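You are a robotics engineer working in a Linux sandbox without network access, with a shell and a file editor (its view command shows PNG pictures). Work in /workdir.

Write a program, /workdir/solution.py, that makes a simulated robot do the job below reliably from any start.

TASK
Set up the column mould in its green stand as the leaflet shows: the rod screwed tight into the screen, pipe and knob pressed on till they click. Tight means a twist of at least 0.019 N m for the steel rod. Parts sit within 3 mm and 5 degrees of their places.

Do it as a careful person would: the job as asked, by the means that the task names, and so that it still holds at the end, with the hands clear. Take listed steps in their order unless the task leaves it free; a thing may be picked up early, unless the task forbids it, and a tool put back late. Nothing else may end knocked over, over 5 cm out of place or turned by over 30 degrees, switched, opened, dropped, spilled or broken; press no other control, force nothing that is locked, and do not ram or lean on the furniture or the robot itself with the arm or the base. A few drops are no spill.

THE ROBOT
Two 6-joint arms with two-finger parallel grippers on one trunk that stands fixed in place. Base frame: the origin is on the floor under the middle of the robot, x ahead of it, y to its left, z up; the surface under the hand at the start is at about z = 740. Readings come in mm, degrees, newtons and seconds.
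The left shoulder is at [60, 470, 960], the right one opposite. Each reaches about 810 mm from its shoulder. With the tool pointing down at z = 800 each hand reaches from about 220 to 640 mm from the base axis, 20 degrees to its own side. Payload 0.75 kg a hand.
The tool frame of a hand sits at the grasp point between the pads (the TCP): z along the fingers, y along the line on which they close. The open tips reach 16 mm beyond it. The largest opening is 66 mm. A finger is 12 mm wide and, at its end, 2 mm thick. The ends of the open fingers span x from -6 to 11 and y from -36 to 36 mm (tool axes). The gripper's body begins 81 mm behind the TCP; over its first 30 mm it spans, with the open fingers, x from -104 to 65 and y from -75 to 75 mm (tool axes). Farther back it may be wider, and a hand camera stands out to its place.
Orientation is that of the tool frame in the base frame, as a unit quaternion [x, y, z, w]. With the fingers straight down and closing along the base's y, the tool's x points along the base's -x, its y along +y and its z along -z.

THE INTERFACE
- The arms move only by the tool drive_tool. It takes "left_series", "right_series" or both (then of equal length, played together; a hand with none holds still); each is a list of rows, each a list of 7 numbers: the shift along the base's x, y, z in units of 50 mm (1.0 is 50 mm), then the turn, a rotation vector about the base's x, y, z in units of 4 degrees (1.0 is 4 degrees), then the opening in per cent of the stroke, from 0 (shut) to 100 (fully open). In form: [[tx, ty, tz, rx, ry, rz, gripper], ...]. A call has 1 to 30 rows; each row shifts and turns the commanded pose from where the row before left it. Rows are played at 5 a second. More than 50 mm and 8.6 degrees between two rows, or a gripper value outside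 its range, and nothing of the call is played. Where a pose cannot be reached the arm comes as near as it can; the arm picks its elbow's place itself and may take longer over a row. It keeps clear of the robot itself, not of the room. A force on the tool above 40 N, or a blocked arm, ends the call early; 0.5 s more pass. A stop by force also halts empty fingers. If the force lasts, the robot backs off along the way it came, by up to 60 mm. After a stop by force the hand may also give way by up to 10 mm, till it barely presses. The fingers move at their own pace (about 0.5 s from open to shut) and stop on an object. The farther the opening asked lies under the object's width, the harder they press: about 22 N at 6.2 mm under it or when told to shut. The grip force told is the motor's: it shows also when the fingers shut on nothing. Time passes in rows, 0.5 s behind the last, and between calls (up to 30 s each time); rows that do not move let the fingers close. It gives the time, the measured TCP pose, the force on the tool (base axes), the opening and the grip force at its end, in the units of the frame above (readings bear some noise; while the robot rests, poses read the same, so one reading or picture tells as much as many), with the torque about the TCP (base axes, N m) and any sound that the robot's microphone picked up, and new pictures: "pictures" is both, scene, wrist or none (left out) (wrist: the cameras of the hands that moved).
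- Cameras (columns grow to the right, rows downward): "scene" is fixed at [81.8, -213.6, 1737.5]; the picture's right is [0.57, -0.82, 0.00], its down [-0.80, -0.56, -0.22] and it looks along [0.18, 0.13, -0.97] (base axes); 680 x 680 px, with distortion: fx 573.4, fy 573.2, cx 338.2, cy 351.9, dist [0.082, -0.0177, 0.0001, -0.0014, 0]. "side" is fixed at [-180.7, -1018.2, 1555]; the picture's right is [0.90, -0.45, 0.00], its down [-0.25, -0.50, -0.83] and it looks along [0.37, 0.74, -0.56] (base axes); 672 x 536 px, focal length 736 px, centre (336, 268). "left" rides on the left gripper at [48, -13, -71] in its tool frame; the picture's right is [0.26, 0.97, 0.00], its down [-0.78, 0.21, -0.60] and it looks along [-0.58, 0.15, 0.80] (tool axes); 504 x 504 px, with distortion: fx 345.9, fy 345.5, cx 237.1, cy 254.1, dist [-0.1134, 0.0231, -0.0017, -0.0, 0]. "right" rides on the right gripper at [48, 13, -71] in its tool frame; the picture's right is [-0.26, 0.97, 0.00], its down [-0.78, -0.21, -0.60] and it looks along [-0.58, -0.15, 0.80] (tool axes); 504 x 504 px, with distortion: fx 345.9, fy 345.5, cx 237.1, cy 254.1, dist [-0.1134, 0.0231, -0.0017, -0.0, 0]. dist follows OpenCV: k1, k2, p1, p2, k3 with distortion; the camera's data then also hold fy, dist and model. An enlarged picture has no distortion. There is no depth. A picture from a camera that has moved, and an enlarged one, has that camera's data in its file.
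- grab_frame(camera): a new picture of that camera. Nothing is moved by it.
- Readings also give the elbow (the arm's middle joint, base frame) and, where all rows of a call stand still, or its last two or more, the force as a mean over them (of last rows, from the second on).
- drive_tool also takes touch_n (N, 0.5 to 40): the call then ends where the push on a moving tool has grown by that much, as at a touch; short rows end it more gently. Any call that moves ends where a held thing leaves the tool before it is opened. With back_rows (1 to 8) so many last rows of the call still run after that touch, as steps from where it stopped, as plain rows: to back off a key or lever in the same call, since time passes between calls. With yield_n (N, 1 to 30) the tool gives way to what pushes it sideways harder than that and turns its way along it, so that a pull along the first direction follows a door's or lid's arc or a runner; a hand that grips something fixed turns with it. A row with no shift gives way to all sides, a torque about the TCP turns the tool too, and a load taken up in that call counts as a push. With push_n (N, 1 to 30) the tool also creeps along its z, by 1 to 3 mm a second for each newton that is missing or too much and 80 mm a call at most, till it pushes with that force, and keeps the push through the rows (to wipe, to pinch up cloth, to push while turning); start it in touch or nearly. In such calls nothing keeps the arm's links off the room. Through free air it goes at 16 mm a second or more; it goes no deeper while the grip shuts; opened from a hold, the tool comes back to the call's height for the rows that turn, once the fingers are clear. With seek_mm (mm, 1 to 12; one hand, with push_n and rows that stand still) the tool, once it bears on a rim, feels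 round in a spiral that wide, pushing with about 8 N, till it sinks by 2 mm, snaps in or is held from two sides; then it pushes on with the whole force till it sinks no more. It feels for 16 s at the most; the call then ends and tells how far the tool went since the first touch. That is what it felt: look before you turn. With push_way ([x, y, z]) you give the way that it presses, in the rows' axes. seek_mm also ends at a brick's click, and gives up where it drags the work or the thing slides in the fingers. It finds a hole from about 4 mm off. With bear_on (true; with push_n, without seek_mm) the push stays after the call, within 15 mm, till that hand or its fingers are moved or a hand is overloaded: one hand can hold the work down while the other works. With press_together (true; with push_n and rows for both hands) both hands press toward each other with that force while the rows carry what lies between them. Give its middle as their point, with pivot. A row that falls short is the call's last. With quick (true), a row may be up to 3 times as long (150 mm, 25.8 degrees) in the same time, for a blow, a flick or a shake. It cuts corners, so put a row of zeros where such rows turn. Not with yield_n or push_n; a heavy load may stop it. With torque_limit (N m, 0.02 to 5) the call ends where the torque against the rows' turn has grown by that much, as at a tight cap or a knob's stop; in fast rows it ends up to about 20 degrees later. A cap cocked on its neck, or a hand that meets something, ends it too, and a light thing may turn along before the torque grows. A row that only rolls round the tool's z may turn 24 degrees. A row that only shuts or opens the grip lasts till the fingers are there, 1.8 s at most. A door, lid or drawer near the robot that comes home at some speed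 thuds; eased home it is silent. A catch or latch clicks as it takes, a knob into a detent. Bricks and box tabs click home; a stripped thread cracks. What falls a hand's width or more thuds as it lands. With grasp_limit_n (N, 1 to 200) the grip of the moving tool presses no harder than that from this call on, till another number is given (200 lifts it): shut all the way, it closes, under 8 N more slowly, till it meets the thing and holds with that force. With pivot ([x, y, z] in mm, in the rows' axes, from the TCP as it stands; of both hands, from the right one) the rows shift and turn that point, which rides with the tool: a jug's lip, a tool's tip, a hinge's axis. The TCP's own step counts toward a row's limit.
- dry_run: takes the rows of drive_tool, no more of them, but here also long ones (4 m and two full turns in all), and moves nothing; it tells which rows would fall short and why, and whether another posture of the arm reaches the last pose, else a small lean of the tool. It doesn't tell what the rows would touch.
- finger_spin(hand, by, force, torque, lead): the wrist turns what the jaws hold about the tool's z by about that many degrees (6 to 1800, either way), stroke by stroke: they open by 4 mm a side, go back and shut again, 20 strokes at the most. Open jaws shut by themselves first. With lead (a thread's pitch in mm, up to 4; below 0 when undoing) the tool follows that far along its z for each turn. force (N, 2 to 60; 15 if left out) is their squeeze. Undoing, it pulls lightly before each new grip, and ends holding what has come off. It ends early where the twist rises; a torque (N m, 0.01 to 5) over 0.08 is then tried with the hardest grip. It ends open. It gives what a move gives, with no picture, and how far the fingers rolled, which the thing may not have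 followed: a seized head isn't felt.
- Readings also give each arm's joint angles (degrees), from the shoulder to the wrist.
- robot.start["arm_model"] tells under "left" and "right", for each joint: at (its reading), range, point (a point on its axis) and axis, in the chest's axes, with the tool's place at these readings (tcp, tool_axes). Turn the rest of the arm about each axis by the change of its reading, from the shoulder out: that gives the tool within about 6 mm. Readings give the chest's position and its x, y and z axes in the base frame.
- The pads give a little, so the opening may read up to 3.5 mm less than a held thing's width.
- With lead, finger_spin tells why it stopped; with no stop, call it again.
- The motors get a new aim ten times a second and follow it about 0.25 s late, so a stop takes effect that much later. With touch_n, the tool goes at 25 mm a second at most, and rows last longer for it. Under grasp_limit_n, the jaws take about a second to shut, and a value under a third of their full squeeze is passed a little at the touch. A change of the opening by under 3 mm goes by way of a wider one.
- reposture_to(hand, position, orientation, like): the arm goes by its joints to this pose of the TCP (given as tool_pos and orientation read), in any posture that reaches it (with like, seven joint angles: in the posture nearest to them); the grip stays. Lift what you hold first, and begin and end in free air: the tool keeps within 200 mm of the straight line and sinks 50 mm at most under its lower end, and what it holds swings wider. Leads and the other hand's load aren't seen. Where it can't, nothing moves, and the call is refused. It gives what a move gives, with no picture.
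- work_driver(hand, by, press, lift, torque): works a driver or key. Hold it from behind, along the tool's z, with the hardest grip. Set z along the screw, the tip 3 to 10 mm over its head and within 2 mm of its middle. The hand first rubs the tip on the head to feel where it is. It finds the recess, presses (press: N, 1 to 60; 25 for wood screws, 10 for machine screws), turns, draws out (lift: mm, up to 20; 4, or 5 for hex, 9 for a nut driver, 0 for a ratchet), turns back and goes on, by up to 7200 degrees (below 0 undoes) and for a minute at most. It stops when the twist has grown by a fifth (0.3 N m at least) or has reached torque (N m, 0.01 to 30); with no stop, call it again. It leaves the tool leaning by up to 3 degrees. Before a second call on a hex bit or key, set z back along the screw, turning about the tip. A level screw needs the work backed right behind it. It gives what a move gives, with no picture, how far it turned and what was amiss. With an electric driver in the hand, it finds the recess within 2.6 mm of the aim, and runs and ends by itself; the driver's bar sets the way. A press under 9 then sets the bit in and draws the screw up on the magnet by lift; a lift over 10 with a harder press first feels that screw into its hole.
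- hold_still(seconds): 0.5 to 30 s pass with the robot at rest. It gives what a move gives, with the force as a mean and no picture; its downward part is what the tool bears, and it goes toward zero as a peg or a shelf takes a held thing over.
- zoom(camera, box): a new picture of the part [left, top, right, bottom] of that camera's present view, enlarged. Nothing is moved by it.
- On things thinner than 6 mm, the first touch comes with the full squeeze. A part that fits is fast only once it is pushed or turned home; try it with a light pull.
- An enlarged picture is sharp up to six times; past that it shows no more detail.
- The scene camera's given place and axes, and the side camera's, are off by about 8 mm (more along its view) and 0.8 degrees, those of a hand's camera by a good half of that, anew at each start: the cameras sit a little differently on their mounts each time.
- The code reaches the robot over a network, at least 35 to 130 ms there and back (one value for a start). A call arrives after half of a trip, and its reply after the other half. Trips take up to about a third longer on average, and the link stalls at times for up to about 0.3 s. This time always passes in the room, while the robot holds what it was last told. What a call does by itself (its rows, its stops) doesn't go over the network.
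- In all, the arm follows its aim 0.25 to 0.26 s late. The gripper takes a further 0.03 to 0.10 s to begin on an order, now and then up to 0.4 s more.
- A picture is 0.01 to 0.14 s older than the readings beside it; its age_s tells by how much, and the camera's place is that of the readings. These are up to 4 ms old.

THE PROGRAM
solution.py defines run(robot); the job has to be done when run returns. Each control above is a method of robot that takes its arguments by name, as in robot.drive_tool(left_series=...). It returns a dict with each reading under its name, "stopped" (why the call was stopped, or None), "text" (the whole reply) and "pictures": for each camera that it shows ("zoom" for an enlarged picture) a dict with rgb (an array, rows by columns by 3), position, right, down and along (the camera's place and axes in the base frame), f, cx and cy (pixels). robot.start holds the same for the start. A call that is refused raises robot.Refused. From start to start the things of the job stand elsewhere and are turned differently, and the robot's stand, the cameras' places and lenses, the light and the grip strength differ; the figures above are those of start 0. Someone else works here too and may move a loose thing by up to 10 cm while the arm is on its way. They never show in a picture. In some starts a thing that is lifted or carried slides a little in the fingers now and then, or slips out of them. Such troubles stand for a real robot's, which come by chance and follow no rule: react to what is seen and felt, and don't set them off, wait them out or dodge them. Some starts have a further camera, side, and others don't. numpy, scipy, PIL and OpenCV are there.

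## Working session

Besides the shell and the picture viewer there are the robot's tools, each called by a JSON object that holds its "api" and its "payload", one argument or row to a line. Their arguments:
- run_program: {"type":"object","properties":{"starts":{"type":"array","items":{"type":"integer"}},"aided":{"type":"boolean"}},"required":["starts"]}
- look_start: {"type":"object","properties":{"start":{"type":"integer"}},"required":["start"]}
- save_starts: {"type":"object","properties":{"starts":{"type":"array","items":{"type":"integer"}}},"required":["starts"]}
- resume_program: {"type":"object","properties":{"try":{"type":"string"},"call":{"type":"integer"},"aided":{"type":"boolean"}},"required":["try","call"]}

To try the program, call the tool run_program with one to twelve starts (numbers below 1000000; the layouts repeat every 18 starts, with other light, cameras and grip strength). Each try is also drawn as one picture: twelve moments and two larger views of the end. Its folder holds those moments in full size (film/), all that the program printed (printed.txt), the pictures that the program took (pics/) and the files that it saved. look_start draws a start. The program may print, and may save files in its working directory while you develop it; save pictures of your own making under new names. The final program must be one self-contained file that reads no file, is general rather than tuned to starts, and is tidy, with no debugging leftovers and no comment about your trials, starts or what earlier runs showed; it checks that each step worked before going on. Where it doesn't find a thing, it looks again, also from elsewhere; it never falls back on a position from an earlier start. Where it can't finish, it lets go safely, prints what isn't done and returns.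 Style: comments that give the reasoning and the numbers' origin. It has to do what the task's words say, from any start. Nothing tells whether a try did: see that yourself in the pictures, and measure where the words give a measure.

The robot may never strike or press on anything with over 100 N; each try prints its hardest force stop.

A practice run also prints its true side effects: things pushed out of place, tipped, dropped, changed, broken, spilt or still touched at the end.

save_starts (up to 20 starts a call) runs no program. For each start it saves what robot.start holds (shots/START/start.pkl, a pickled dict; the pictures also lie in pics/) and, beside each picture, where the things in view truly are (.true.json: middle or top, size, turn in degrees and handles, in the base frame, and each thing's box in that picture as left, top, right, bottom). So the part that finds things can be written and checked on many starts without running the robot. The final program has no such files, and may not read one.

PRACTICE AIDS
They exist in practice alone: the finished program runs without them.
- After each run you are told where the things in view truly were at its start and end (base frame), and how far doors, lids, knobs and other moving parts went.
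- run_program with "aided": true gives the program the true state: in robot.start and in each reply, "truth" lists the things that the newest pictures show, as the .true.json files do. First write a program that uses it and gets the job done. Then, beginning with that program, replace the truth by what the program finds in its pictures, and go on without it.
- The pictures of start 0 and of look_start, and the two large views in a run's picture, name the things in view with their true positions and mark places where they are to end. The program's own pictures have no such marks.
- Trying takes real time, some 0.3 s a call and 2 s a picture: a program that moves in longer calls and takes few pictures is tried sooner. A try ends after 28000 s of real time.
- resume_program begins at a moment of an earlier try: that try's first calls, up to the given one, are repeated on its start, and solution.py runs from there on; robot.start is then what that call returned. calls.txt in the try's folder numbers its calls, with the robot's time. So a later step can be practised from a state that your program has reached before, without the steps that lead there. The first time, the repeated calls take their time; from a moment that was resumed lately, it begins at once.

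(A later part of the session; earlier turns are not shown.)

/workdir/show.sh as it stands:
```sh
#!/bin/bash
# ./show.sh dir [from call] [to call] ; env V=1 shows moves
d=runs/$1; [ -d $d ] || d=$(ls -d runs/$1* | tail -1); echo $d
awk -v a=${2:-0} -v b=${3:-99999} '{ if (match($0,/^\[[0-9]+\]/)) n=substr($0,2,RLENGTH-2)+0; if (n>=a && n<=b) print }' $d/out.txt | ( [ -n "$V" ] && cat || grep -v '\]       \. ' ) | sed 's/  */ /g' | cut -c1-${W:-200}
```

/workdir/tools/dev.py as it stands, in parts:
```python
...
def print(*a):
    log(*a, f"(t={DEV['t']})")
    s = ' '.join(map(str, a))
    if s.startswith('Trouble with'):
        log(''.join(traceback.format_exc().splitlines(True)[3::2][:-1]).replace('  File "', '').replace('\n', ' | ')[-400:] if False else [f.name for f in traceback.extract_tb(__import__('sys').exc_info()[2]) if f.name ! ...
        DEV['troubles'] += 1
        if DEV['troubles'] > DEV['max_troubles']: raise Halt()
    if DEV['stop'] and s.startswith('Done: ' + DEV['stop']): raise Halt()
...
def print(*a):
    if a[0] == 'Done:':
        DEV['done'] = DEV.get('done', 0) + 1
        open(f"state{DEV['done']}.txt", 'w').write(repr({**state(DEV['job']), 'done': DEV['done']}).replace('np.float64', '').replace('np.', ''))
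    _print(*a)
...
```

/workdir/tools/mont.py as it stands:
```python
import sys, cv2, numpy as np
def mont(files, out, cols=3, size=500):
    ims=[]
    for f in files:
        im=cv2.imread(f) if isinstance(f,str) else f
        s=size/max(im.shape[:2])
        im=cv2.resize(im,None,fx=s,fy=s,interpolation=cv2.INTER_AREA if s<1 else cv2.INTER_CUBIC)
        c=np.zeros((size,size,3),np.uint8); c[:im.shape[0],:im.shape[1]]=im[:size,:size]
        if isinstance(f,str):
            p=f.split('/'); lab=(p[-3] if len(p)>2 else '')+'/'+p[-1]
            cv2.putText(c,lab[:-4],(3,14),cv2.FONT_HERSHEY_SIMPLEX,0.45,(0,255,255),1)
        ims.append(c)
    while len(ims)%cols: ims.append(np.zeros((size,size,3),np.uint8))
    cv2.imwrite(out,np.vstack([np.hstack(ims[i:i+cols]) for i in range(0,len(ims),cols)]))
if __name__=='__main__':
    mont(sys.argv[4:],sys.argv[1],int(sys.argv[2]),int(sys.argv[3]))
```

```bash
cd /workdir && cat tools/dev.py tools/off.py tools/ov.py exp/v1.py; ls runs | tail -12; ls exp; nproc
```

```text
# ================= development hooks (not in the final program)
import pickle, time, os, builtins, traceback
np.set_printoptions(precision=1, suppress=True, linewidth=200)
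DEV = dict(calls=0, base=0, t=0, stop=None, troubles=0, max_troubles=4)
_out = open('out.txt', 'w')
class Halt(BaseException): pass
def log(*a):
    builtins.print(f"[{DEV['calls']}]", *a, file=_out, flush=True)
def print(*a):
    log(*a, f"(t={DEV['t']})")
    s = ' '.join(map(str, a))
    if s.startswith('Trouble with'):
        log(''.join(traceback.format_exc().splitlines(True)[3::2][:-1]).replace('  File "', '').replace('\n', ' | ')[-400:] if False else [f.name for f in traceback.extract_tb(__import__('sys').exc_info()[2]) if f.name != 'w'])
        DEV['troubles'] += 1
        if DEV['troubles'] > DEV['max_troubles']: raise Halt()
    if DEV['stop'] and s.startswith('Done: ' + DEV['stop']): raise Halt()
def truth(r):
    return {t['name'].split()[-1]: t for t in r.get('truth', [])}
def tbody(T, n):
    return Body(n, np.array([*T[n]['centre'][:2], T[n]['foot_top_z'][0]], float), UP)
def tstr(*names):
    T = DEV.get('T', {})
    return '; '.join(f"{n} {T[n]['centre'][:2]} z{T[n]['foot_top_z'][0]} t{T[n]['tilt']} y{T[n]['yaw']}" for n in names if n in T)
def draw(view, body, others, im):
    p, t, o = visible_edges(view, body, others)
    if len(p):
        px, nr = view.normals(p, t); off, st = view.edges_along(px, nr, 2)
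        for a, g, k in zip(px, (st / (1 + (off / .8) ** 2)).max(1) > 0.15, o):
            cv2.circle(im, tuple(np.rint(a * 16).astype(int)), 12 if k else 6, (255, 255, 0) if g else (255, 0, 255), -1, cv2.LINE_AA, 4)
    return int(o.sum())
def canvas(view):
    return (255 * (view.rgb[..., ::-1] / 255) ** 0.7).astype(np.uint8).copy()
_fit = fit
def fit(view, guess, others=(), *a, **k):
    others = list(others)
    body, share = _fit(view, guess, others, *a, **k)
    if view.pos[2] > 1400: return body, share
    if not hasattr(view, 'im'):
        view.im = canvas(view); view.tag = f"v{DEV['calls']:04d}"; view.fits = []
        if os.path.exists(view.tag + '.jpg'): view.tag += 'b'
    n = draw(view, body, others, view.im); cv2.imwrite(view.tag + '.jpg', view.im)
    pack = lambda b: (b.name, b.foot, b.axis)
    view.fits.append((pack(guess), [pack(o) for o in others], a, k, pack(body), share))
    pickle.dump(dict(png=cv2.imencode('.png', view.rgb)[1], blind=cv2.imencode('.png', view.blind)[1], fits=view.fits,
                     **{n: getattr(view, n) for n in ('pos', 'axes', 'f', 'centre', 'dist')}), open(view.tag + '.pkl', 'wb'))
    log(f"   fit {body.name} {body.foot} tilt {np.degrees(body.axis[:2])} q {share:.2f} n {n} moved {body.foot - guess.foot} | {tstr('stand' if 'mould' in body.name else body.name)}")
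    return body, share
class Spy:
    def __init__(self, robot):
        self._r = robot; self.start = robot.start; self.Refused = robot.Refused; self.last = robot.start; DEV['T'] = truth(robot.start)
    def __getattr__(self, name):
        f = getattr(self._r, name)
        def call(**k):
            DEV['calls'] += 1
            r = f(**k); self.last = r; DEV['t'] = r.get('time', DEV['t']); DEV['T'] = truth(r) or DEV['T']
            ex = [l for l in r['text'].split('\n') if not l.startswith(('left_', 'right_', 'left joints', 'right joints', 'chest', 'time'))]
            if name in ('grab_frame', 'zoom'): ex = [l for l in ex if 'heard' in l]
            if ex or r.get('stopped'): log(f"   !! {name} stopped={r.get('stopped')}", ex)
            if name == 'grab_frame' and k['camera'] == 'scene':
                pickle.dump(dict(pic={**r['pictures']['scene'], 'rgb': cv2.imencode('.png', r['pictures']['scene']['rgb'])[1]}, T=truth(r)), open(f"s{DEV['calls']:04d}.pkl", 'wb'))
            return r
        return call
def hook(cls, name, after):
    f = getattr(cls, name)
    def w(self, *a, **k):
        r = f(self, *a, **k); after(self, r, *a, **k); return r
    setattr(cls, name, w)
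def _step(tag):
    def f(a, r, point, *x, **k):
        line = DEV.get('line'); name = a.load.name if a.load else line.name if line else ''
        o, h = line.offset(a.pos + a.rot @ point) if line else (a.pos + a.rot @ point, a.pos[2])
        log(f"      . {tag} {name} miss {o[:2]} h {h:.1f} push {a.push():.1f} F {np.array(a.reply[a.side + '_ft_force'])} w {a.width} | {tstr(name)}")
    return f
hook(Arm, 'nudge', _step('n')); hook(Arm, 'bear', _step('b'))
_feed = Arm.feed
def feed(a, point, line, height, *x, **k):
    DEV['line'] = line; c = DEV['calls']
    try: r = _feed(a, point, line, height, *x, **k)
    finally: DEV['line'] = None
    name = a.load.name if a.load else line.name
    if DEV['calls'] > c: log(f"  feed {name} to {height}: {r:.1f} n {DEV['calls'] - c} miss {line.offset(a.pos + a.rot @ point)[0][:2]} push {a.push():.1f} | {tstr(name)}")
    return r
Arm.feed = feed
hook(Arm, 'screw', lambda a, r, held, line, *x, **k: log(f"  screw twist {r:.3f} miss {line.offset(a.from_tool(held).foot)[0][:2]} z {a.pos[2]} push {a.push():.1f} | {tstr('rod', 'screen', 'cup')}"))
hook(Arm, 'stir', lambda a, r, *x, **k: log(f"  stir | {tstr('rod', 'screen', 'pipe', 'cup')}"))
hook(Body, 'takes', lambda l, r, b, below, **k: log(f"  takes {b.name} {r} off {l.offset(b.foot)[0][:2]} h {l.offset(b.foot)[1]:.1f}<{below} tilt {angle(b.axis, l.axis):.1f}"))
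hook(Arm, 'follow', lambda a, r, poses, *x, **k: log(f"      . move {a.side} {a.pos} err {a.pos - poses[-1][0]} {norm(turn_of(a.rot @ poses[-1][1].T)):.1f} F {np.array(a.reply[a.side + '_ft_force'])}"))
hook(Arm, 'set_grip', lambda a, r, w: log(f"  grip {a.side} {w:.0f} -> {a.width}"))
hook(Arm, 'level_by', lambda a, r, b: log(f"  skew {a.side} {turn_of(a.skew)}"))
hook(Arm, 'calibrate', lambda a, r: log(f"  calibrate {a.side} {r} {a.camera_place}"))
hook(Bench, 'plan', lambda s, r, a, b=None, *x, **k: log(f"  plan {a.name} {a.foot[:2]}->{(b or a).foot[:2]} {r[1].side} cost {r[0]:.1f} lean {angle(r[2][:, 2], -UP):.0f} yaw {heading(r[2][:, 1]) - 90 - heading(a.foot - r[1].shoulder):.0f}"))
hook(Bench, 'viewpoint', lambda s, r, arm, pos, rot, body: log(f"  viewpoint {r - pos} yaw {heading(rot[:, 1]) - 90 - heading(pos - arm.shoulder):.0f} doubt {doubt(arm.view(arm.picture, (r, rot)), body, [arm.load.moved(r, rot)]):.2f}"))
hook(Bench, 'check_load', lambda s, r, arm, *x, **k: log(f"  load {arm.load.name} pinch {arm.load.offset(PINCH)[0]} h {arm.load.offset(PINCH)[1]:.1f} axis {np.degrees(np.arcsin(arm.load.axis[:2]))} w {arm.width}"))
hook(Bench, 'survey', lambda s, r, w: log("  survey", w, 'bias', s.bias[:2], {n: (b.foot[:2] - (DEV['T'][n]['centre'][:2] if n in DEV['T'] else 0)).round().astype(int).tolist() for n, b in s.things.items()}))
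def state(job):
    pack = lambda b: b and (b.name, b.foot.tolist(), b.axis.tolist())
    return dict(calls=DEV['calls'], things={n: pack(b) for n, b in job.things.items()}, built=job.built, bias=job.bias.tolist(),
                extra={k: v for k, v in vars(job).items() if k in ('twists', 'failures')},
                arms=[dict(load=pack(a.load), grip=a.grip, **{k: getattr(a, k).tolist() for k in ('aim', 'skew', 'camera_place', 'camera_axes')}) for a in job.arms])
_init = Job.__init__
def _job_init(job, robot):
    _init(job, robot); DEV['job'] = job
    S = DEV.get('resume')
    if S:
        unpack = lambda b: b and Body(b[0], np.array(b[1]), np.array(b[2]))
        DEV['calls'] = S['calls']
        job.things = {n: unpack(b) for n, b in S['things'].items()}; job.built = S['built']; job.bias = np.array(S['bias']); vars(job).update(S['extra'])
        for a, d in zip(job.arms, S['arms']):
            a.load, a.grip = unpack(d['load']), d['grip']
            for k in ('aim', 'skew', 'camera_place', 'camera_axes'): setattr(a, k, np.array(d[k]))
            a.read(robot.start); a.look()
Job.__init__ = _job_init
_print = print
def print(*a):
    if a[0] == 'Done:':
        DEV['done'] = DEV.get('done', 0) + 1
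        open(f"state{DEV['done']}.txt", 'w').write(repr({**state(DEV['job']), 'done': DEV['done']}).replace('np.float64', '').replace('np.', ''))
    _print(*a)
_run = run
def run(robot):
    DEV['done'] = DEV.get('resume', {}).get('done', 0)
    try: _run(Spy(robot))
    except Halt: log('HALT')
    except Exception: log(traceback.format_exc()); builtins.print('EXC')
    builtins.print('done', DEV['done'], 'troubles', DEV['troubles'], 'calls', DEV['calls'], 't', DEV['t'], 'cpu', round(time.process_time()))
import glob
exec(''.join(open(f).read() for f in sorted(glob.glob('/workdir/src/[a-z]_*.py'))))
import pickle
np.set_printoptions(precision=2, suppress=True, linewidth=200)
def loadv(f):
    d = pickle.load(open(f, 'rb')); v = View.__new__(View)
    v.rgb = cv2.imdecode(d['png'], 1); v.blind = cv2.imdecode(d['blind'], 0)
    for n in ('pos', 'axes', 'f', 'centre', 'dist'): setattr(v, n, d[n])
    v.size = np.array(v.rgb.shape[1::-1]); v.smooth = cv2.GaussianBlur(v.rgb.astype(np.float32), (0, 0), 0.7)
    v.fits = [(Body(*g), [Body(*x) for x in o], a, k, Body(*b), s) for g, o, a, k, b, s in d['fits']]
    return v
def overlay(v, bodies, k=2, box=None, gamma=0.7, dots=True):
    im = cv2.resize((255 * (v.rgb[..., ::-1] / 255) ** gamma).astype(np.uint8), None, fx=k, fy=k, interpolation=cv2.INTER_CUBIC)
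    for b in bodies:
        p, t, o = visible_edges(v, b, [x for x in bodies if x is not b])
        if not len(p): continue
        px, nr = v.normals(p, t); off, st = v.edges_along(px, nr, 2)
        for a, g, ol in zip(px, (st / (1 + (off / .8) ** 2)).max(1) > 0.15, o):
            cv2.circle(im, tuple(np.rint(((a + .5) * k - .5) * 16).astype(int)), 20 if ol else 12, (255, 255, 0) if g else (255, 0, 255), -1, cv2.LINE_AA, 4)
    if box is not None: im = im[max(0,int(box[1] * k)):int(box[3] * k), max(0,int(box[0] * k)):int(box[2] * k)]
    return im
def around(v, b, m=1.3):
    px = np.clip(v.project(visible_edges(v, b, [])[0]), 0, v.size); c = (px.min(0) + px.max(0)) / 2; h = (px.max(0) - px.min(0)).max() / 2 * m
    return (*(c - h), *(c + h))
import sys; sys.path.insert(0, '/workdir/tools')
from mont import mont
# python3 tools/ov.py run call[:fit index] ... -> enlarged overlays
import sys
exec(open('/workdir/tools/off.py').read())
d=sorted(glob.glob('/workdir/runs/'+sys.argv[1]+'*'))[-1]; ims=[]
for a in sys.argv[2:]:
    c,*i=a.split(':'); v=loadv(f'{d}/v{int(c.rstrip("b")):04d}{"b" if c.endswith("b") else ""}.pkl')
    f=v.fits[int(i[0])] if i else max(v.fits,key=lambda f:f[5]); b=f[4]
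    if __import__('os').environ.get('REFIT'): b,q=fit(v,f[0],f[1],*f[2],**f[3]); f=(*f[:5],q)
    box=around(v,b,1.15); k=600/(box[2]-box[0])
    im = cv2.resize((255 * (v.rgb[..., ::-1] / 255) ** 0.7).astype(np.uint8), None, fx=k, fy=k, interpolation=cv2.INTER_CUBIC)
    p, t, o = visible_edges(v, b, f[1]); px, nr = v.normals(p, t); off, st = v.edges_along(px, nr, 2)
    for q, g, ol in zip(px, (st / (1 + (off / .8) ** 2)).max(1) > 0.15, o):
        cv2.circle(im, tuple(np.rint(((q + .5) * k - .5) * 16).astype(int)), 20 if ol else 10, (255, 255, 0) if g else (255, 0, 255), -1, cv2.LINE_AA, 4)
    im=cv2.warpAffine(im,np.float32([[1,0,-box[0]*k],[0,1,-box[1]*k]]),(600,600)); cv2.putText(im,f'{a} {b.name} {f[5]:.2f}',(5,18),0,0.6,(0,255,255),1); ims.append(im)
n=min(3,len(ims)) if len(ims)!=4 else 2
while len(ims)%n: ims.append(ims[0]*0)
cv2.imwrite('/workdir/tmp/a.png',np.vstack([np.hstack(ims[i:i+n]) for i in range(0,len(ims),n)]))
exec(open('/workdir/tools/off.py').read())
import json
class R: pass
r=R(); r.start=pickle.load(open('shots/2/start.pkl','rb'))
a=Arm(r,'right'); print(a.zero, a.pivots-a.shoulder, a.hinges, a.zero_pos-a.shoulder, a.shoulder)
for rr,z,L in [(450,1000,0),(600,770,30),(680,770,50),(720,770,50),(740,770,60),(760,770,65)]:
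    p=a.shoulder+[rr,0,0]; p[2]=z; rot=downward(0,L); q=a.solve(p,rot,np.array([0,20,80,0,60,0.])); e,w=a.links(p,rot)
    print(rr,z,L,q,'elev',90-angle(e-a.shoulder,UP),'span',norm(w-a.shoulder),'strain',a.strain(p,rot))
for s in range(18):
    T={}
    for f in glob.glob(f'shots/{s}/pics/*.true.json'):
        j=json.load(open(f)); j=j if isinstance(j,list) else j.get('things',j)
        for t in j: T[t['name'].split()[-1]]=np.array(t['centre'][:2])
    print(s,{n:int(min(norm(p-[60,470]),norm(p-[60,-470]))) for n,p in T.items() if n!='leaflet'}, T['stand'], T['holder'])
035_start1
035_start16
035_start6
036_start1
036_start16
037_start1
037_start16
038_start1
039_start1
039_start11
039_start16
039_start2
base0.py
c1.py
c2.py
common.py
e1.py
e2.py
fing.py
geo.py
k1.py
kin0.py
l.py
o.py
p.py
p2.py
p3.py
p4.py
r1.py
r2.py
s1.py
t1.py
t10.py
t2.py
t3.py
t4.py
t5.py
t6.py
t7.py
t8.py
t9.py
v1.py
vis0.py
2
```

```bash
cd /workdir && for s in 1 2 11 16; do echo == $s; grep -E "Done|Trouble|!!" runs/039_start$s/out.txt | cut -c1-190; done; ls runs/039_start16 | grep -v "^v0\|^f0\|^p0" | head -40
```

```text
== 1
[23] Done: finding the stand (t=37.6)
[114] Done: bringing the stand within reach (t=162.4)
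[169] Done: the cup in the stand (t=230.5)
[220] Done: the screen in the cup (t=292.5)
[274] Trouble with the rod in the screen: the screen is not seen where it should be (t=353.7)
[313] Trouble with the rod in the screen: the cup is not seen where it should be (t=396.0)
[349]    !! drive_tool stopped=None ['right hand out of reach, approached as far as the arm can: row 6 (row 6: joint 5 at its end (1 is at the shoulder); short by 7.0 mm and 7.0 degrees)']
[352] Trouble with the rod in the screen: the cup is not seen where it should be (t=442.7)
[382] Trouble with the rod in the screen: the rod could not be put down (t=484.3)
[424]    !! drive_tool stopped=None ['right hand out of reach, approached as far as the arm can: row 6 (row 6: joint 4, 6 at its end (1 is at the shoulder); short by 30.0 mm and 6.0 degrees)
[425]    !! drive_tool stopped=None ['right hand out of reach, approached as far as the arm can: row 1 (row 1: joint 4, 6 at its end (1 is at the shoulder); short by 4.0 mm and 7.0 degrees)'
[426]    !! drive_tool stopped=None ["right hand out of reach, approached as far as the arm can: row 2 (row 2: the arm can't take that pose from this posture; short by 32.0 mm and 7.0 degree
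[427]    !! drive_tool stopped=None ["right hand out of reach, approached as far as the arm can: row 1 (row 1: the arm can't take that pose from this posture; short by 9.0 mm and 5.0 degrees
[428] Trouble with the rod in the screen: the rod is not seen in the fingers (t=536.7)
== 2
[22] Done: finding the stand (t=35.6)
[47] Done: bringing the stand within reach (t=78.7)
[57]    !! drive_tool stopped=None ['left hand out of reach, approached as far as the arm can: row 1 (row 1: joint 2 at its end (1 is at the shoulder); short by 8.0 mm and 1.0 degrees)']
[60]    !! drive_tool stopped=None ['left hand out of reach, approached as far as the arm can: row 1 (row 1: joint 2 at its end (1 is at the shoulder); short by 8.0 mm and 0.0 degrees)']
[64]    !! drive_tool stopped=None ['left hand out of reach, approached as far as the arm can: row 1 (row 1: joint 2 at its end (1 is at the shoulder); short by 4.0 mm and 0.0 degrees)']
[66] Trouble with the cup in the stand: the fingers missed the cup (t=113.0)
[122] Done: the cup in the stand (t=195.1)
[176] Done: the screen in the cup (t=259.2)
[227] Trouble with the rod in the screen: the screen is not seen where it should be (t=321.6)
[260] Trouble with the rod in the screen: the screen is not seen where it should be (t=360.0)
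[298] Trouble with the rod in the screen: the cup is not seen where it should be (t=406.2)
[322] Trouble with the rod in the screen: the rod could not be put down (t=441.4)
== 11
[22] Done: finding the stand (t=31.4)
[67] Trouble with bringing the stand within reach: the stand is not seen where it should be (t=89.3)
[101] Done: bringing the stand within reach (t=138.2)
[149] Done: the cup in the stand (t=193.3)
[205] Done: the screen in the cup (t=252.1)
[280] Done: the rod in the screen (t=330.1)
[417] Done: the rod screwed tight (t=531.0)
[445] Trouble with the pipe pressed home: the stand is not seen near its place (t=564.6)
[450] Trouble with the pipe pressed home: the stand is not seen near its place (t=570.2)
[462] Trouble with the pipe pressed home: the stand is not seen near its place (t=588.3)
[506] Trouble with the pipe pressed home: the stand is not seen near its place (t=640.5)
== 16
[21] Done: finding the stand (t=31.6)
[46] Done: bringing the stand within reach (t=68.9)
[105] Done: the cup in the stand (t=144.2)
[172] Done: the screen in the cup (t=226.4)
[232] Done: the rod in the screen (t=297.6)
[366] Done: the rod screwed tight (t=511.1)
[395] Trouble with the pipe pressed home: the stand is not seen near its place (t=550.4)
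[400] Trouble with the pipe pressed home: the stand is not seen near its place (t=556.3)
[413] Trouble with the pipe pressed home: the stand is not seen near its place (t=577.1)
[454] Trouble with the pipe pressed home: the stand is not seen near its place (t=630.3)
[466] Trouble with the pipe pressed home: the stand is not seen near its place (t=650.3)
calls.txt
film
film.png
out.txt
pics
printed.txt
s0008.pkl
s0021.pkl
s0022.pkl
s0051.pkl
s0111.pkl
s0178.pkl
s0237.pkl
s0371.pkl
s0408.pkl
s0431.pkl
s0461.pkl
solution.py
state1.txt
state2.txt
state3.txt
state4.txt
state5.txt
state6.txt
```

View /workdir/runs/039_start16/film.png

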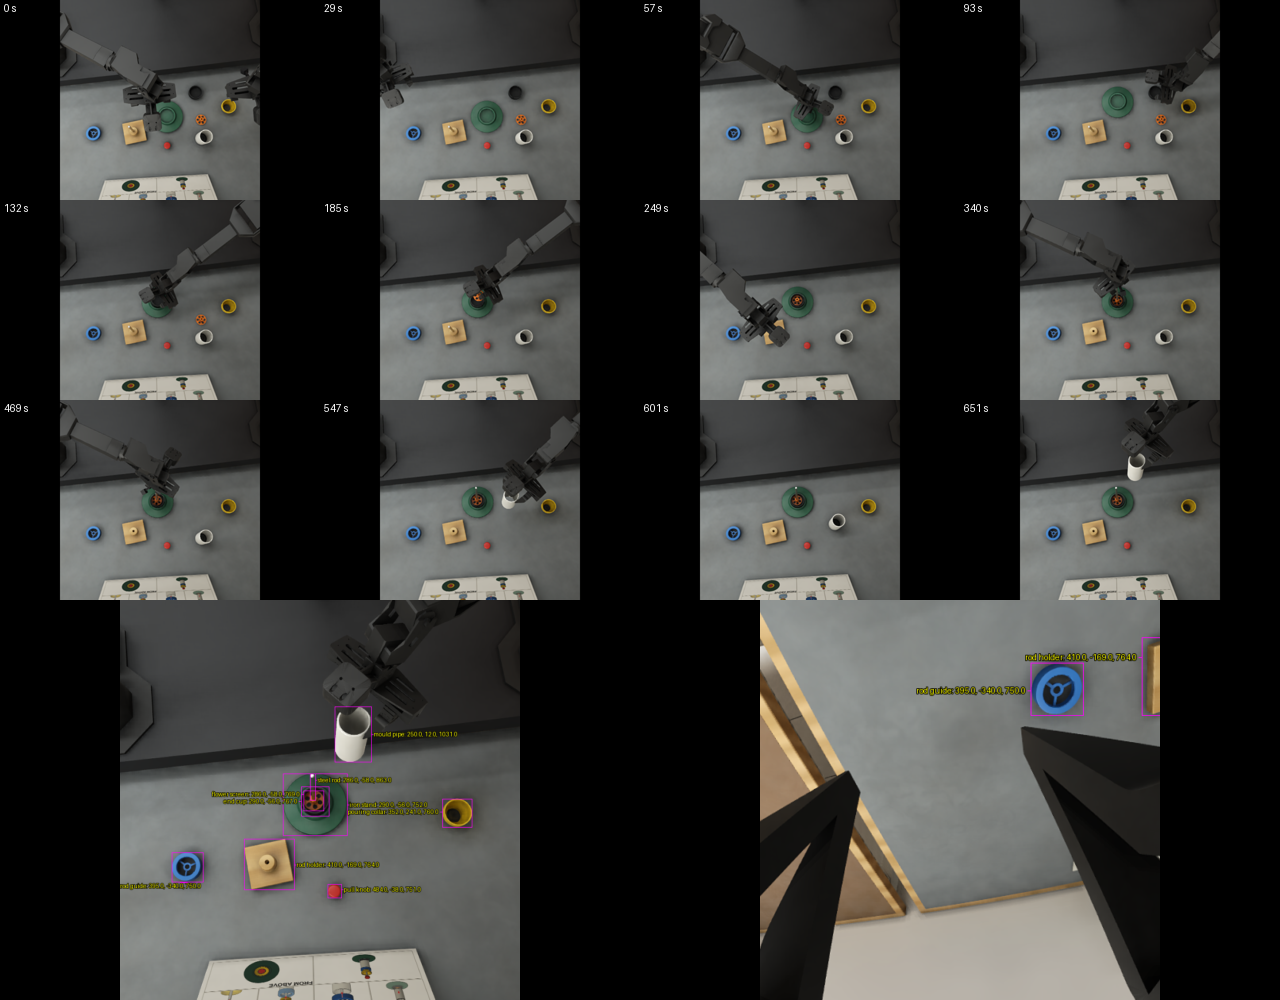

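```bash
cd /workdir && W=190 ./show.sh 039_start16 172 400 | grep -v "feed rod to 155\|grip\|takes" | head -120
```

```text
runs/039_start16
[172] fit screen [286.3 -59.2 761.4] tilt [ 1. -0.3] q 0.98 n 66 moved [-3.3 -0.6 -0.1] | screen [287.0, -57.0] z758.0 t0 y-161.0
[172] Done: the screen in the cup (t=226.4)
[178] survey rod bias [-7.5 -6.5] {'holder': [-1, 2], 'stand': [0, 3], 'pipe': [-4, 0], 'guide': [-1, 6], 'collar': [-1, -1], 'knob': [-4, 2], 'rod': [-1, 2]}
[178] plan rod [ 408.5 -167. ]->[289.8 -53.2] right cost 0.2 lean 10 yaw 0
[178] plan rod [ 408.5 -167. ]->[ 408.5 -167. ] right cost 0.1 lean 5 yaw 0
[182] fit holder [ 411.9 -170. 734. ] tilt [ 0.7 -0.1] q 0.86 n 44 moved [ 2.1 -0.4 -6. ] | holder [410.0, -169.0] z740.0 t0 y-85.0
[183] fit holder [ 410.8 -170.9 738.9] tilt [0.3 0.5] q 0.94 n 157 moved [-1.1 -0.8 4.8] | holder [410.0, -169.0] z740.0 t0 y-85.0
[183] skew right [ 0.7 -0. 0. ]
[183] fit rod [ 414.4 -167.1 753.7] tilt [-0.4 -0.2] q 0.98 n 57 moved [ 2.1 1.3 -1.5] | rod [410.0, -169.0] z756.0 t0 y-85.0
[185] fit rod [ 412.2 -168.2 755.4] tilt [-0.1 -0. ] q 0.96 n 201 moved [-2.1 -1.1 1.8] | rod [410.0, -169.0] z756.0 t0 y-85.0
[198] fit rod [ 413.2 -166.8 803.4] tilt [ 0.1 -0.2] q 0.99 n 142 moved [ 0.8 0. -0.4] | rod [412.0, -168.0] z804.0 t0 y-85.0
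[198] load rod pinch [ 1.2 0.3 -0.2] h 155.1 axis [-10.7 -0.3] w 6.7
[198] viewpoint [-12.1 -21.9 0. ] yaw -0 doubt 1.53
[202] fit rod [278.1 -74.2 806. ] tilt [-0.1 0.1] q 1.00 n 75 moved [ 0.5 -0.1 -0.3] | rod [276.0, -76.0] z806.0 t0 y-65.0
[202] load rod pinch [ 1.5 0.3 -0.3] h 155.5 axis [-10.8 -0.2] w 6.7
[202] fit mould to screen [292.1 -52.6 739.3] tilt [-2. -1.8] q 1.00 n 86 moved [ 2.3 0.6 -0.7] | stand [290.0, -56.0] z740.0 t0 y-79.0
[203] fit mould to screen [292.5 -53.1 741.1] tilt [-0.4 -0.6] q 0.80 n 101 moved [ 0.5 -0.6 1.8] | stand [290.0, -56.0] z740.0 t0 y-79.0
[203] skew right [ 0.2 0.4 -0. ]
[207] feed rod to 48: 47.6 n 2 miss [0.5 0.1] push -0.7 | rod [290.0, -57.0] z788.0 t1 y-65.0
[208] fit rod [291.3 -55.3 788.7] tilt [ 0.2 -0.2] q 0.94 n 125 moved [-0. 0. 0.4] | rod [290.0, -57.0] z788.0 t1 y-65.0
[208] load rod pinch [ 1.2 0.3 -0.2] h 155.1 axis [-10.6 -0.1] w 6.7
[208] fit mould to screen [290.6 -55.3 740.9] tilt [0.1 0. ] q 0.97 n 66 moved [-0.2 0.1 0.2] | stand [290.0, -56.0] z740.0 t0 y-79.0
[209] fit screen [287.5 -56.3 758.8] tilt [0.2 0.1] q 1.00 n 93 moved [-3.1 -1. -0.1] | screen [287.0, -57.0] z758.0 t0 y-161.0
[219] feed rod to 34: 38.4 n 10 miss [-0.2 -1.7] push 4.1 | rod [287.0, -59.0] z779.0 t1 y-64.0
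[220] fit rod [287. -57.8 779.4] tilt [0.4 0.1] q 0.99 n 140 moved [-0.4 0.1 0.1] | rod [287.0, -59.0] z779.0 t1 y-64.0
[220] load rod pinch [ 1.2 0.3 -0.2] h 155.0 axis [-10.6 -0.3] w 6.7
[223] screw twist 0.070 miss [ 2.6 -4.6] z 946.6 push 5.0 | rod [287.0, -55.0] z779.0 t1 y-179.0; screen [287.0, -57.0] z757.0 t1 y-163.0; cup [290.0, -56.0] z754.0 t0 y169.0
[225] fit rod [286.3 -58. 792.2] tilt [0.5 1.8] q 0.99 n 146 moved [-2.4 2.9 0.3] | rod [286.0, -54.0] z791.0 t2 y-179.0
[225] load rod pinch [ 0.9 0.2 -0.2] h 154.6 axis [-12. -0.1] w 6.7
[226] fit cup [290.1 -57.4 756.4] tilt [0. 0.5] q 0.98 n 96 moved [ 2.5 -1.2 1.4] | cup [290.0, -56.0] z754.0 t0 y170.0
[226] fit screen [286.1 -58.7 770.7] tilt [0.3 2. ] q 1.00 n 85 moved [-0. -0. 4.4] | screen [285.0, -57.0] z769.0 t2 y-163.0
[230] feed rod to -35: -0.9 n 3 miss [1. 1.2] push 3.8 | rod [288.0, -56.0] z779.0 t1 y-179.0
[232] Done: the rod in the screen (t=297.6)
[237] survey stand bias [-7.5 -6.5] {'holder': [-1, 2], 'stand': [1, 3], 'pipe': [-4, 0], 'guide': [-1, 6], 'collar': [-1, -1], 'knob': [-4, 2]}
[242] fit mould to rod [290.5 -57.4 742.7] tilt [0.3 0.2] q 0.91 n 85 moved [-0.6 -4.5 2.7] | stand [290.0, -56.0] z740.0 t0 y-79.0
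[243] fit mould to rod [290.4 -57.6 742.2] tilt [0.4 0.4] q 0.98 n 92 moved [-0.1 -0.1 -0.6] | stand [290.0, -56.0] z740.0 t0 y-79.0
[243] skew right [0.6 0. 0. ]
[254] fit rod [289.2 -56.7 780.3] tilt [-0.2 -0.1] q 0.95 n 233 moved [-2.9 -1. 3.2] | rod [288.0, -57.0] z779.0 t0 y-179.0
[272] screw twist 0.044 miss [0.3 0.2] z 944.1 push 4.5 | rod [289.0, -56.0] z778.0 t0 y-127.0; screen [289.0, -57.0] z757.0 t0 y-165.0; cup [290.0, -56.0] z754.0 t0 y169.0
[276] fit rod [290.5 -56.5 779.9] tilt [-0.3 -0. ] q 0.97 n 192 moved [ 1.2 0.2 -0.5] | rod [289.0, -57.0] z778.0 t0 y-128.0
[287] screw twist 0.022 miss [ 0.3 -0.4] z 942.6 push 1.7 | rod [290.0, -57.0] z777.0 t0 y-80.0; screen [289.0, -57.0] z757.0 t0 y-168.0; cup [290.0, -56.0] z754.0 t0 y169.0
[291] fit rod [290.2 -56.3 778.9] tilt [-0.3 -0.2] q 0.95 n 189 moved [-0.3 0.2 -0.9] | rod [289.0, -57.0] z778.0 t0 y-80.0
[302] screw twist 0.028 miss [0.3 0.6] z 941.2 push 4.0 | rod [289.0, -57.0] z776.0 t0 y-32.0; screen [289.0, -57.0] z757.0 t0 y-170.0; cup [290.0, -56.0] z754.0 t0 y168.0
[306] fit rod [290.2 -56.8 778.2] tilt [-0.3 -0.1] q 0.96 n 206 moved [-0. -0.6 -0.7] | rod [289.0, -57.0] z777.0 t0 y-32.0
[317] screw twist 0.018 miss [-0.6 -1.7] z 940.4 push 3.6 | rod [288.0, -58.0] z776.0 t0 y18.0; screen [288.0, -57.0] z757.0 t0 y-173.0; cup [290.0, -56.0] z754.0 t0 y168.0
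[321] fit rod [288.7 -56.9 777.4] tilt [-0.2 -0.1] q 0.93 n 216 moved [-1.4 -0. -0.8] | rod [288.0, -57.0] z776.0 t0 y18.0
[332] screw twist 0.034 miss [ 0.3 -0.9] z 939.2 push 2.2 | rod [287.0, -57.0] z775.0 t0 y68.0; screen [287.0, -58.0] z757.0 t0 y-176.0; cup [290.0, -56.0] z754.0 t0 y167.0
[336] fit rod [288.1 -56.9 776.4] tilt [-0.2 -0.1] q 0.93 n 211 moved [-0.6 -0.1 -1. ] | rod [287.0, -57.0] z775.0 t0 y68.0
[347] screw twist 0.085 miss [-0.1 -1.8] z 933.2 push 1.2 | rod [286.0, -59.0] z775.0 t0 y-89.0; screen [286.0, -59.0] z758.0 t0 y30.0; cup [290.0, -56.0] z754.0 t0 y163.0
[351] fit rod [286.4 -58. 776.5] tilt [-0.1 -0.1] q 0.98 n 195 moved [-1.7 -1.1 0.1] | rod [286.0, -59.0] z775.0 t0 y-90.0
[362] screw twist 0.079 miss [ 0.1 -1.4] z 934.2 push 0.6 | rod [285.0, -59.0] z775.0 t0 y127.0; screen [286.0, -58.0] z757.0 t0 y-114.0; cup [290.0, -56.0] z754.0 t0 y158.0
[366] Done: the rod screwed tight (t=511.1)
[371] survey pipe bias [-7.5 -6.5] {'holder': [-1, 2], 'stand': [1, 3], 'pipe': [-4, 0], 'guide': [-1, 6], 'collar': [-1, -1], 'knob': [-4, 2]}
[371] plan pipe [467.4 111.3]->[290.7 -53.4] left cost 1.7 lean 30 yaw 0
[371] plan pipe [467.4 111.3]->[467.4 111.3] left cost 0.8 lean 25 yaw 0
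[376] fit pipe [567.9 104.1 751.8] tilt [1. 4.4] q 0.33 n 119 moved [ 0.2 -25. 11.8] | pipe [471.0, 111.0] z740.0 t0 y-31.0
[376] fit pipe [613.2 94.1 749.9] tilt [0.6 4.8] q 0.46 n 106 moved [19.8 4.8 9.9] | pipe [471.0, 111.0] z740.0 t0 y-31.0
[376] fit pipe [473.3 114.1 745.1] tilt [-0.4 -0.3] q 0.97 n 158 moved [-4.1 4.8 5.1] | pipe [471.0, 111.0] z740.0 t0 y-31.0
[377] fit pipe [472.6 115.1 743.4] tilt [-0.2 -0.5] q 0.99 n 294 moved [-0.7 0.9 -1.7] | pipe [471.0, 111.0] z740.0 t0 y-31.0
[377] skew left [2.8 0.6 0. ]
[379] fit pipe [472.3 111.7 744.3] tilt [-0.1 0.1] q 1.00 n 247 moved [ 0.4 -2. 0.8] | pipe [471.0, 111.0] z740.0 t0 y-31.0
[387] feed pipe to 97: 96.4 n 7 miss [-0.3 0.1] push -0.6 | pipe [471.0, 111.0] z740.0 t0 y-31.0
[390] fit pipe [469.5 115.3 765.3] tilt [ 0.4 -0.8] q 1.00 n 226 moved [0.6 1.5 0.2] | pipe [468.0, 112.0] z760.0 t1 y-30.0
[390] load pipe pinch [-0.1 -0. 0.1] h 95.9 axis [-30.3 -0.9] w 50.4
[390] viewpoint [-73.4 55. 0.7] yaw -0 doubt 102.18
[395] fit pipe [214.8 -1.1 978.8] tilt [0.4 0.3] q 0.91 n 162 moved [-0. 0.1 0.1] | pipe [224.0, 3.0] z974.0 t2 y-53.0
[395] load pipe pinch [-0.3 -0. 0.1] h 95.8 axis [-30.3 -0.9] w 50.4
[395] fit mould to rod [290.7 -53.4 740. ] tilt [0. 0.] q 0.00 n 12 moved [0. 0. 0.] | stand [290.0, -56.0] z740.0 t0 y-79.0
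[395] Trouble with the pipe pressed home: the stand is not seen near its place (t=550.4)
[395] ['run', '<lambda>', 'press_on', 'lay_in', 'bring', 'carry_over', 'sight']
[397] viewpoint [-85.2 34.2 0.7] yaw 15 doubt 102.18
[400] fit pipe [203.8 -19.3 976.7] tilt [ 0.2 -0.3] q 0.87 n 163 moved [ 0.1 -0.3 -0.1] | pipe [214.0, -16.0] z975.0 t2 y-38.0
[400] load pipe pinch [-0.1 0. 0.1] h 95.9 axis [-30.2 -0.9] w 50.4
[400] fit mould to rod [290.7 -53.4 740. ] tilt [0. 0.] q 0.00 n 11 moved [0. 0. 0.] | stand [290.0, -56.0] z740.0 t0 y-79.0
[400] Trouble with the pipe pressed home: the stand is not seen near its place (t=556.3)
[400] ['run', '<lambda>', 'press_on', 'lay_in', 'bring', 'carry_over', 'sight']
```

```bash
cd /workdir && python3 exp/v1.py; python3 -c "
import pickle
s=pickle.load(open('shots/2/start.pkl','rb')); print(s['arm_model']['right']['range'])"; W=170 ./show.sh 039_start2 22 100 | grep -v takes | head -60
```

```text
[50.1   6.74 82.88  0.13 91.11 50.  ] [[  0.    0.  -48.1]
 [  0.    0.    0. ]
 [ 60.5  72.4 290.9]
 [188.8 225.8 292.2]
 [252.9 302.6 292.9]
 [251.9 301.7 188.2]] [[ 0.    0.    1.  ]
 [-0.77  0.64  0.  ]
 [-0.77  0.64  0.  ]
 [ 0.64  0.77  0.01]
 [-0.77  0.64  0.  ]
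 [-0.01 -0.01 -1.  ]] [251.  300.9  93.2] [  60.  -470.1  959.9]
450 1000 0 [-0.01 18.4  76.57 -0.   85.06 -0.05] elev 60.766376170626486 span 510.04706645563607 strain 0.2505886768284581
600 770 30 [-0.   46.78 79.83  0.01 23.43 -0.06] elev 32.44410137629813 span 500.2786426867871 strain 0.14529234644086292
680 770 50 [-0.   56.87 68.94  0.03  4.23 -0.08] elev 22.293443042192393 span 530.3506148199024 strain 9.282034629864931
720 770 50 [-0.   65.45 50.63  0.01 13.96 -0.06] elev 13.643369912213245 span 570.1009240037633 strain 2.8956617392568877
740 770 60 [-0.   69.36 48.44  0.03  2.23 -0.08] elev 9.725398089926585 span 573.8802056873944 strain 13.461807401701948
760 770 65 [-0.   75.5  38.67 -0.04  0.86 -0.01] elev 3.5808772292927102 span 588.2536524145302 strain 24.64549427688904
0 {'stand': 551, 'cup': 515, 'screen': 271, 'guide': 283, 'collar': 398, 'rod': 388, 'pipe': 496, 'knob': 347, 'holder': 388} [402. -37.] [ 398. -278.]
1 {'stand': 626, 'cup': 405, 'screen': 512, 'guide': 385, 'collar': 521, 'rod': 457, 'pipe': 512, 'knob': 302, 'holder': 457} [478.  -4.] [ 402. -166.]
2 {'stand': 599, 'cup': 732, 'screen': 506, 'guide': 458, 'collar': 487, 'rod': 491, 'pipe': 655, 'knob': 336, 'holder': 491} [520. -86.] [ 499. -249.]
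3 {'stand': 589, 'cup': 465, 'screen': 504, 'guide': 368, 'collar': 378, 'rod': 565, 'pipe': 494, 'knob': 436, 'holder': 565} [419.   3.] [ 539. -170.]
4 {'stand': 640, 'cup': 435, 'screen': 337, 'guide': 539, 'collar': 593, 'rod': 598, 'pipe': 496, 'knob': 510, 'holder': 598} [535.  41.] [ 561. -142.]
5 {'stand': 600, 'cup': 472, 'screen': 390, 'guide': 387, 'collar': 401, 'rod': 477, 'pipe': 466, 'knob': 683, 'holder': 477} [457.  19.] [ 438. -178.]
6 {'stand': 676, 'cup': 457, 'screen': 362, 'guide': 370, 'collar': 564, 'rod': 558, 'pipe': 548, 'knob': 544, 'holder': 558} [594. -55.] [ 562. -225.]
7 {'stand': 558, 'cup': 409, 'screen': 317, 'guide': 383, 'collar': 620, 'rod': 516, 'pipe': 558, 'knob': 548, 'holder': 516} [427.  49.] [ 421. -100.]
8 {'stand': 474, 'cup': 569, 'screen': 453, 'guide': 344, 'collar': 359, 'rod': 429, 'pipe': 524, 'knob': 356, 'holder': 429} [288. -54.] [ 404. -213.]
9 {'stand': 601, 'cup': 541, 'screen': 364, 'guide': 486, 'collar': 472, 'rod': 571, 'pipe': 400, 'knob': 431, 'holder': 571} [532. -97.] [ 596. -273.]
10 {'stand': 396, 'cup': 426, 'screen': 533, 'guide': 553, 'collar': 633, 'rod': 421, 'pipe': 372, 'knob': 328, 'holder': 421} [314. 166.] [ 447. -304.]
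11 {'stand': 502, 'cup': 431, 'screen': 235, 'guide': 525, 'collar': 373, 'rod': 453, 'pipe': 538, 'knob': 326, 'holder': 453} [327.  44.] [ 452. -242.]
12 {'stand': 605, 'cup': 484, 'screen': 523, 'guide': 371, 'collar': 621, 'rod': 508, 'pipe': 446, 'knob': 418, 'holder': 508} [500. -54.] [ 489. -197.]
13 {'stand': 540, 'cup': 477, 'screen': 631, 'guide': 394, 'collar': 357, 'rod': 506, 'pipe': 511, 'knob': 406, 'holder': 506} [425. -71.] [ 518. -253.]
14 {'stand': 604, 'cup': 387, 'screen': 268, 'guide': 378, 'collar': 332, 'rod': 471, 'pipe': 488, 'knob': 293, 'holder': 471} [497. -52.] [ 472. -240.]
15 {'stand': 538, 'cup': 461, 'screen': 389, 'guide': 315, 'collar': 462, 'rod': 470, 'pipe': 246, 'knob': 590, 'holder': 470} [364. -25.] [ 418. -165.]
16 {'stand': 537, 'cup': 413, 'screen': 480, 'guide': 359, 'collar': 371, 'rod': 461, 'pipe': 545, 'knob': 605, 'holder': 461} [359. -23.] [ 410. -169.]
17 {'stand': 462, 'cup': 541, 'screen': 402, 'guide': 473, 'collar': 611, 'rod': 533, 'pipe': 388, 'knob': 423, 'holder': 533} [315.  84.] [ 537. -230.]
[[-175.0, 175.0], [-104.0, 70.0], [0.0, 0.0], [2.0, 178.0], [-175.0, 175.0], [-105.0, 126.0], [-175.0, 175.0]]
runs/039_start2
[22] survey stand bias [0. 0.] {'holder': [-1, 6], 'stand': [-3, 6], 'cup': [-4, 5], 'screen': [-3, 11], 'pipe': [-3, 2], 'guide': [-2, 7], 'collar': [-2, 6], 'knob': [-1
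[22] Done: finding the stand (t=35.6)
[23] survey stand bias [ 7.7 -16.4] {'holder': [7, -10], 'stand': [5, -11], 'cup': [3, -12], 'screen': [5, -5], 'pipe': [5, -14], 'guide': [6, -9], 'collar': [6, -10], 'k
[23] plan stand [524.6 -96.8]->[417.7 -31.4] right cost 1.2 lean 25 yaw 0
[28] fit mould to stand [526.7 -94.5 741.1] tilt [-0.2 -0. ] q 0.78 n 180 moved [2.1 2.3 1.1] | stand [520.0, -86.0] z740.0 t0 y2.0
[28] fit mould to stand [526.7 -94.5 741.1] tilt [-0.2 -0. ] q 0.77 n 180 moved [2.1 0.3 1.1] | stand [520.0, -86.0] z740.0 t0 y2.0
[29] fit mould to stand [525.4 -95. 739.2] tilt [-0. 0.1] q 0.80 n 197 moved [-1.4 -0.5 -1.9] | stand [520.0, -86.0] z740.0 t0 y2.0
[29] skew right [-3.1 -2.5 -0. ]
[31] fit stand [521.4 -91.8 740.4] tilt [-0.4 -0.1] q 0.89 n 127 moved [-3.9 3.1 1.1] | stand [520.0, -86.0] z740.0 t0 y2.0
[36] feed stand to 22.5: 22.6 n 4 miss [-1.3 -0.6] push 0.2 | stand [520.0, -86.0] z740.0 t0 y2.0
[39] grip right 0 -> 7.6
[42] grip right 25 -> 25.0
[46] fit mould to stand [434.6 -43.3 739.5] tilt [0.2 0.4] q 0.83 n 181 moved [ 17. -11.9 -0.5] | stand [430.0, -33.0] z740.0 t0 y1.0
[47] fit mould to stand [434.7 -43. 739.7] tilt [0.2 0.4] q 0.82 n 199 moved [0.1 0.4 0.1] | stand [430.0, -33.0] z740.0 t0 y1.0
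[47] skew right [-2.6 -2.7 -0. ]
[47] Done: bringing the stand within reach (t=78.7)
[52] survey cup bias [ 7.7 -16.4] {'holder': [7, -10], 'stand': [6, -9], 'cup': [3, -12], 'screen': [5, -5], 'pipe': [5, -14], 'guide': [6, -9], 'collar': [6, -10], 'knob
[52] plan cup [651.4 21.4]->[435.9 -41.9] left cost 156.5 lean 50 yaw -45
[52] plan cup [651.4 21.4]->[651.4 21.4] left cost 306.9 lean 50 yaw -45
[57] !! drive_tool stopped=None ['left hand out of reach, approached as far as the arm can: row 1 (row 1: joint 2 at its end (1 is at the shoulder); short by 8.0 mm and 1
[58] fit cup [648.2 32.3 741.7] tilt [0.7 0. ] q 0.92 n 130 moved [0.8 0.9 1.7] | cup [648.0, 33.0] z740.0 t0 y3.0
[59] fit cup [648. 33. 742.1] tilt [0.6 0.5] q 0.82 n 185 moved [-0.2 0.7 0.4] | cup [648.0, 33.0] z740.0 t0 y3.0
[59] skew left [ 0.5 -0.6 0. ]
[60] !! drive_tool stopped=None ['left hand out of reach, approached as far as the arm can: row 1 (row 1: joint 2 at its end (1 is at the shoulder); short by 8.0 mm and 0
[61] fit cup [648.8 33.6 741. ] tilt [-0. -0.] q 0.81 n 184 moved [ 0.2 0. -0.6] | cup [648.0, 33.0] z740.0 t0 y3.0
[64] !! drive_tool stopped=None ['left hand out of reach, approached as far as the arm can: row 1 (row 1: joint 2 at its end (1 is at the shoulder); short by 4.0 mm and 0
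[66] grip left 0 -> 0.1
[66] Trouble with the cup in the stand: the fingers missed the cup (t=113.0)
[66] ['run', '<lambda>', 'put_in', 'lay_in', 'bring', 'fetch', 'pick', 'grasp', 'pinch']
[68] grip left 9 -> 10.4
[71] grip right 66 -> 65.9
[77] survey cup bias [ 7.7 -16.4] {'holder': [7, -11], 'stand': [6, -9], 'cup': [3, -12], 'screen': [5, -5], 'pipe': [6, -14], 'guide': [6, -9], 'collar': [6, -10], 'knob
[77] plan cup [649.3 10.3]->[435.9 -41.9] left cost 146.4 lean 50 yaw -45
[77] plan cup [649.3 10.3]->[649.3 10.3] left cost 286.8 lean 50 yaw -45
[83] fit cup [647.1 21.8 740.6] tilt [ 0.2 -0.6] q 0.92 n 131 moved [-0.3 -6.6 0.6] | cup [646.0, 22.0] z740.0 t0 y8.0
[84] fit cup [646.8 22.4 740.8] tilt [ 0. -0.1] q 0.82 n 186 moved [-0.3 0.6 0.2] | cup [646.0, 22.0] z740.0 t0 y8.0
[84] skew left [ 0.3 -0.6 0. ]
[86] fit cup [647.3 22.4 740.8] tilt [-0. 0.1] q 0.77 n 167 moved [ 0.5 0.1 -0.2] | cup [646.0, 22.0] z740.0 t0 y8.0
[92] feed cup to 18: 18.3 n 5 miss [-14.3 16.2] push -1.9 | cup [646.0, 21.0] z740.0 t0 y8.0
[96] grip left 0 -> 54.1
[98] fit cup [649.8 20.6 755.6] tilt [-2.1 -1.2] q 0.99 n 147 moved [-0.8 -4.4 -0.5] | cup [647.0, 20.0] z755.0 t2 y6.0
[98] load cup pinch [ 11.9 -0.1 -13.6] h 17.6 axis [-48.4 6.6] w 54.1
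[98] viewpoint [0. 0. 0.] yaw 47 doubt 0.09
```

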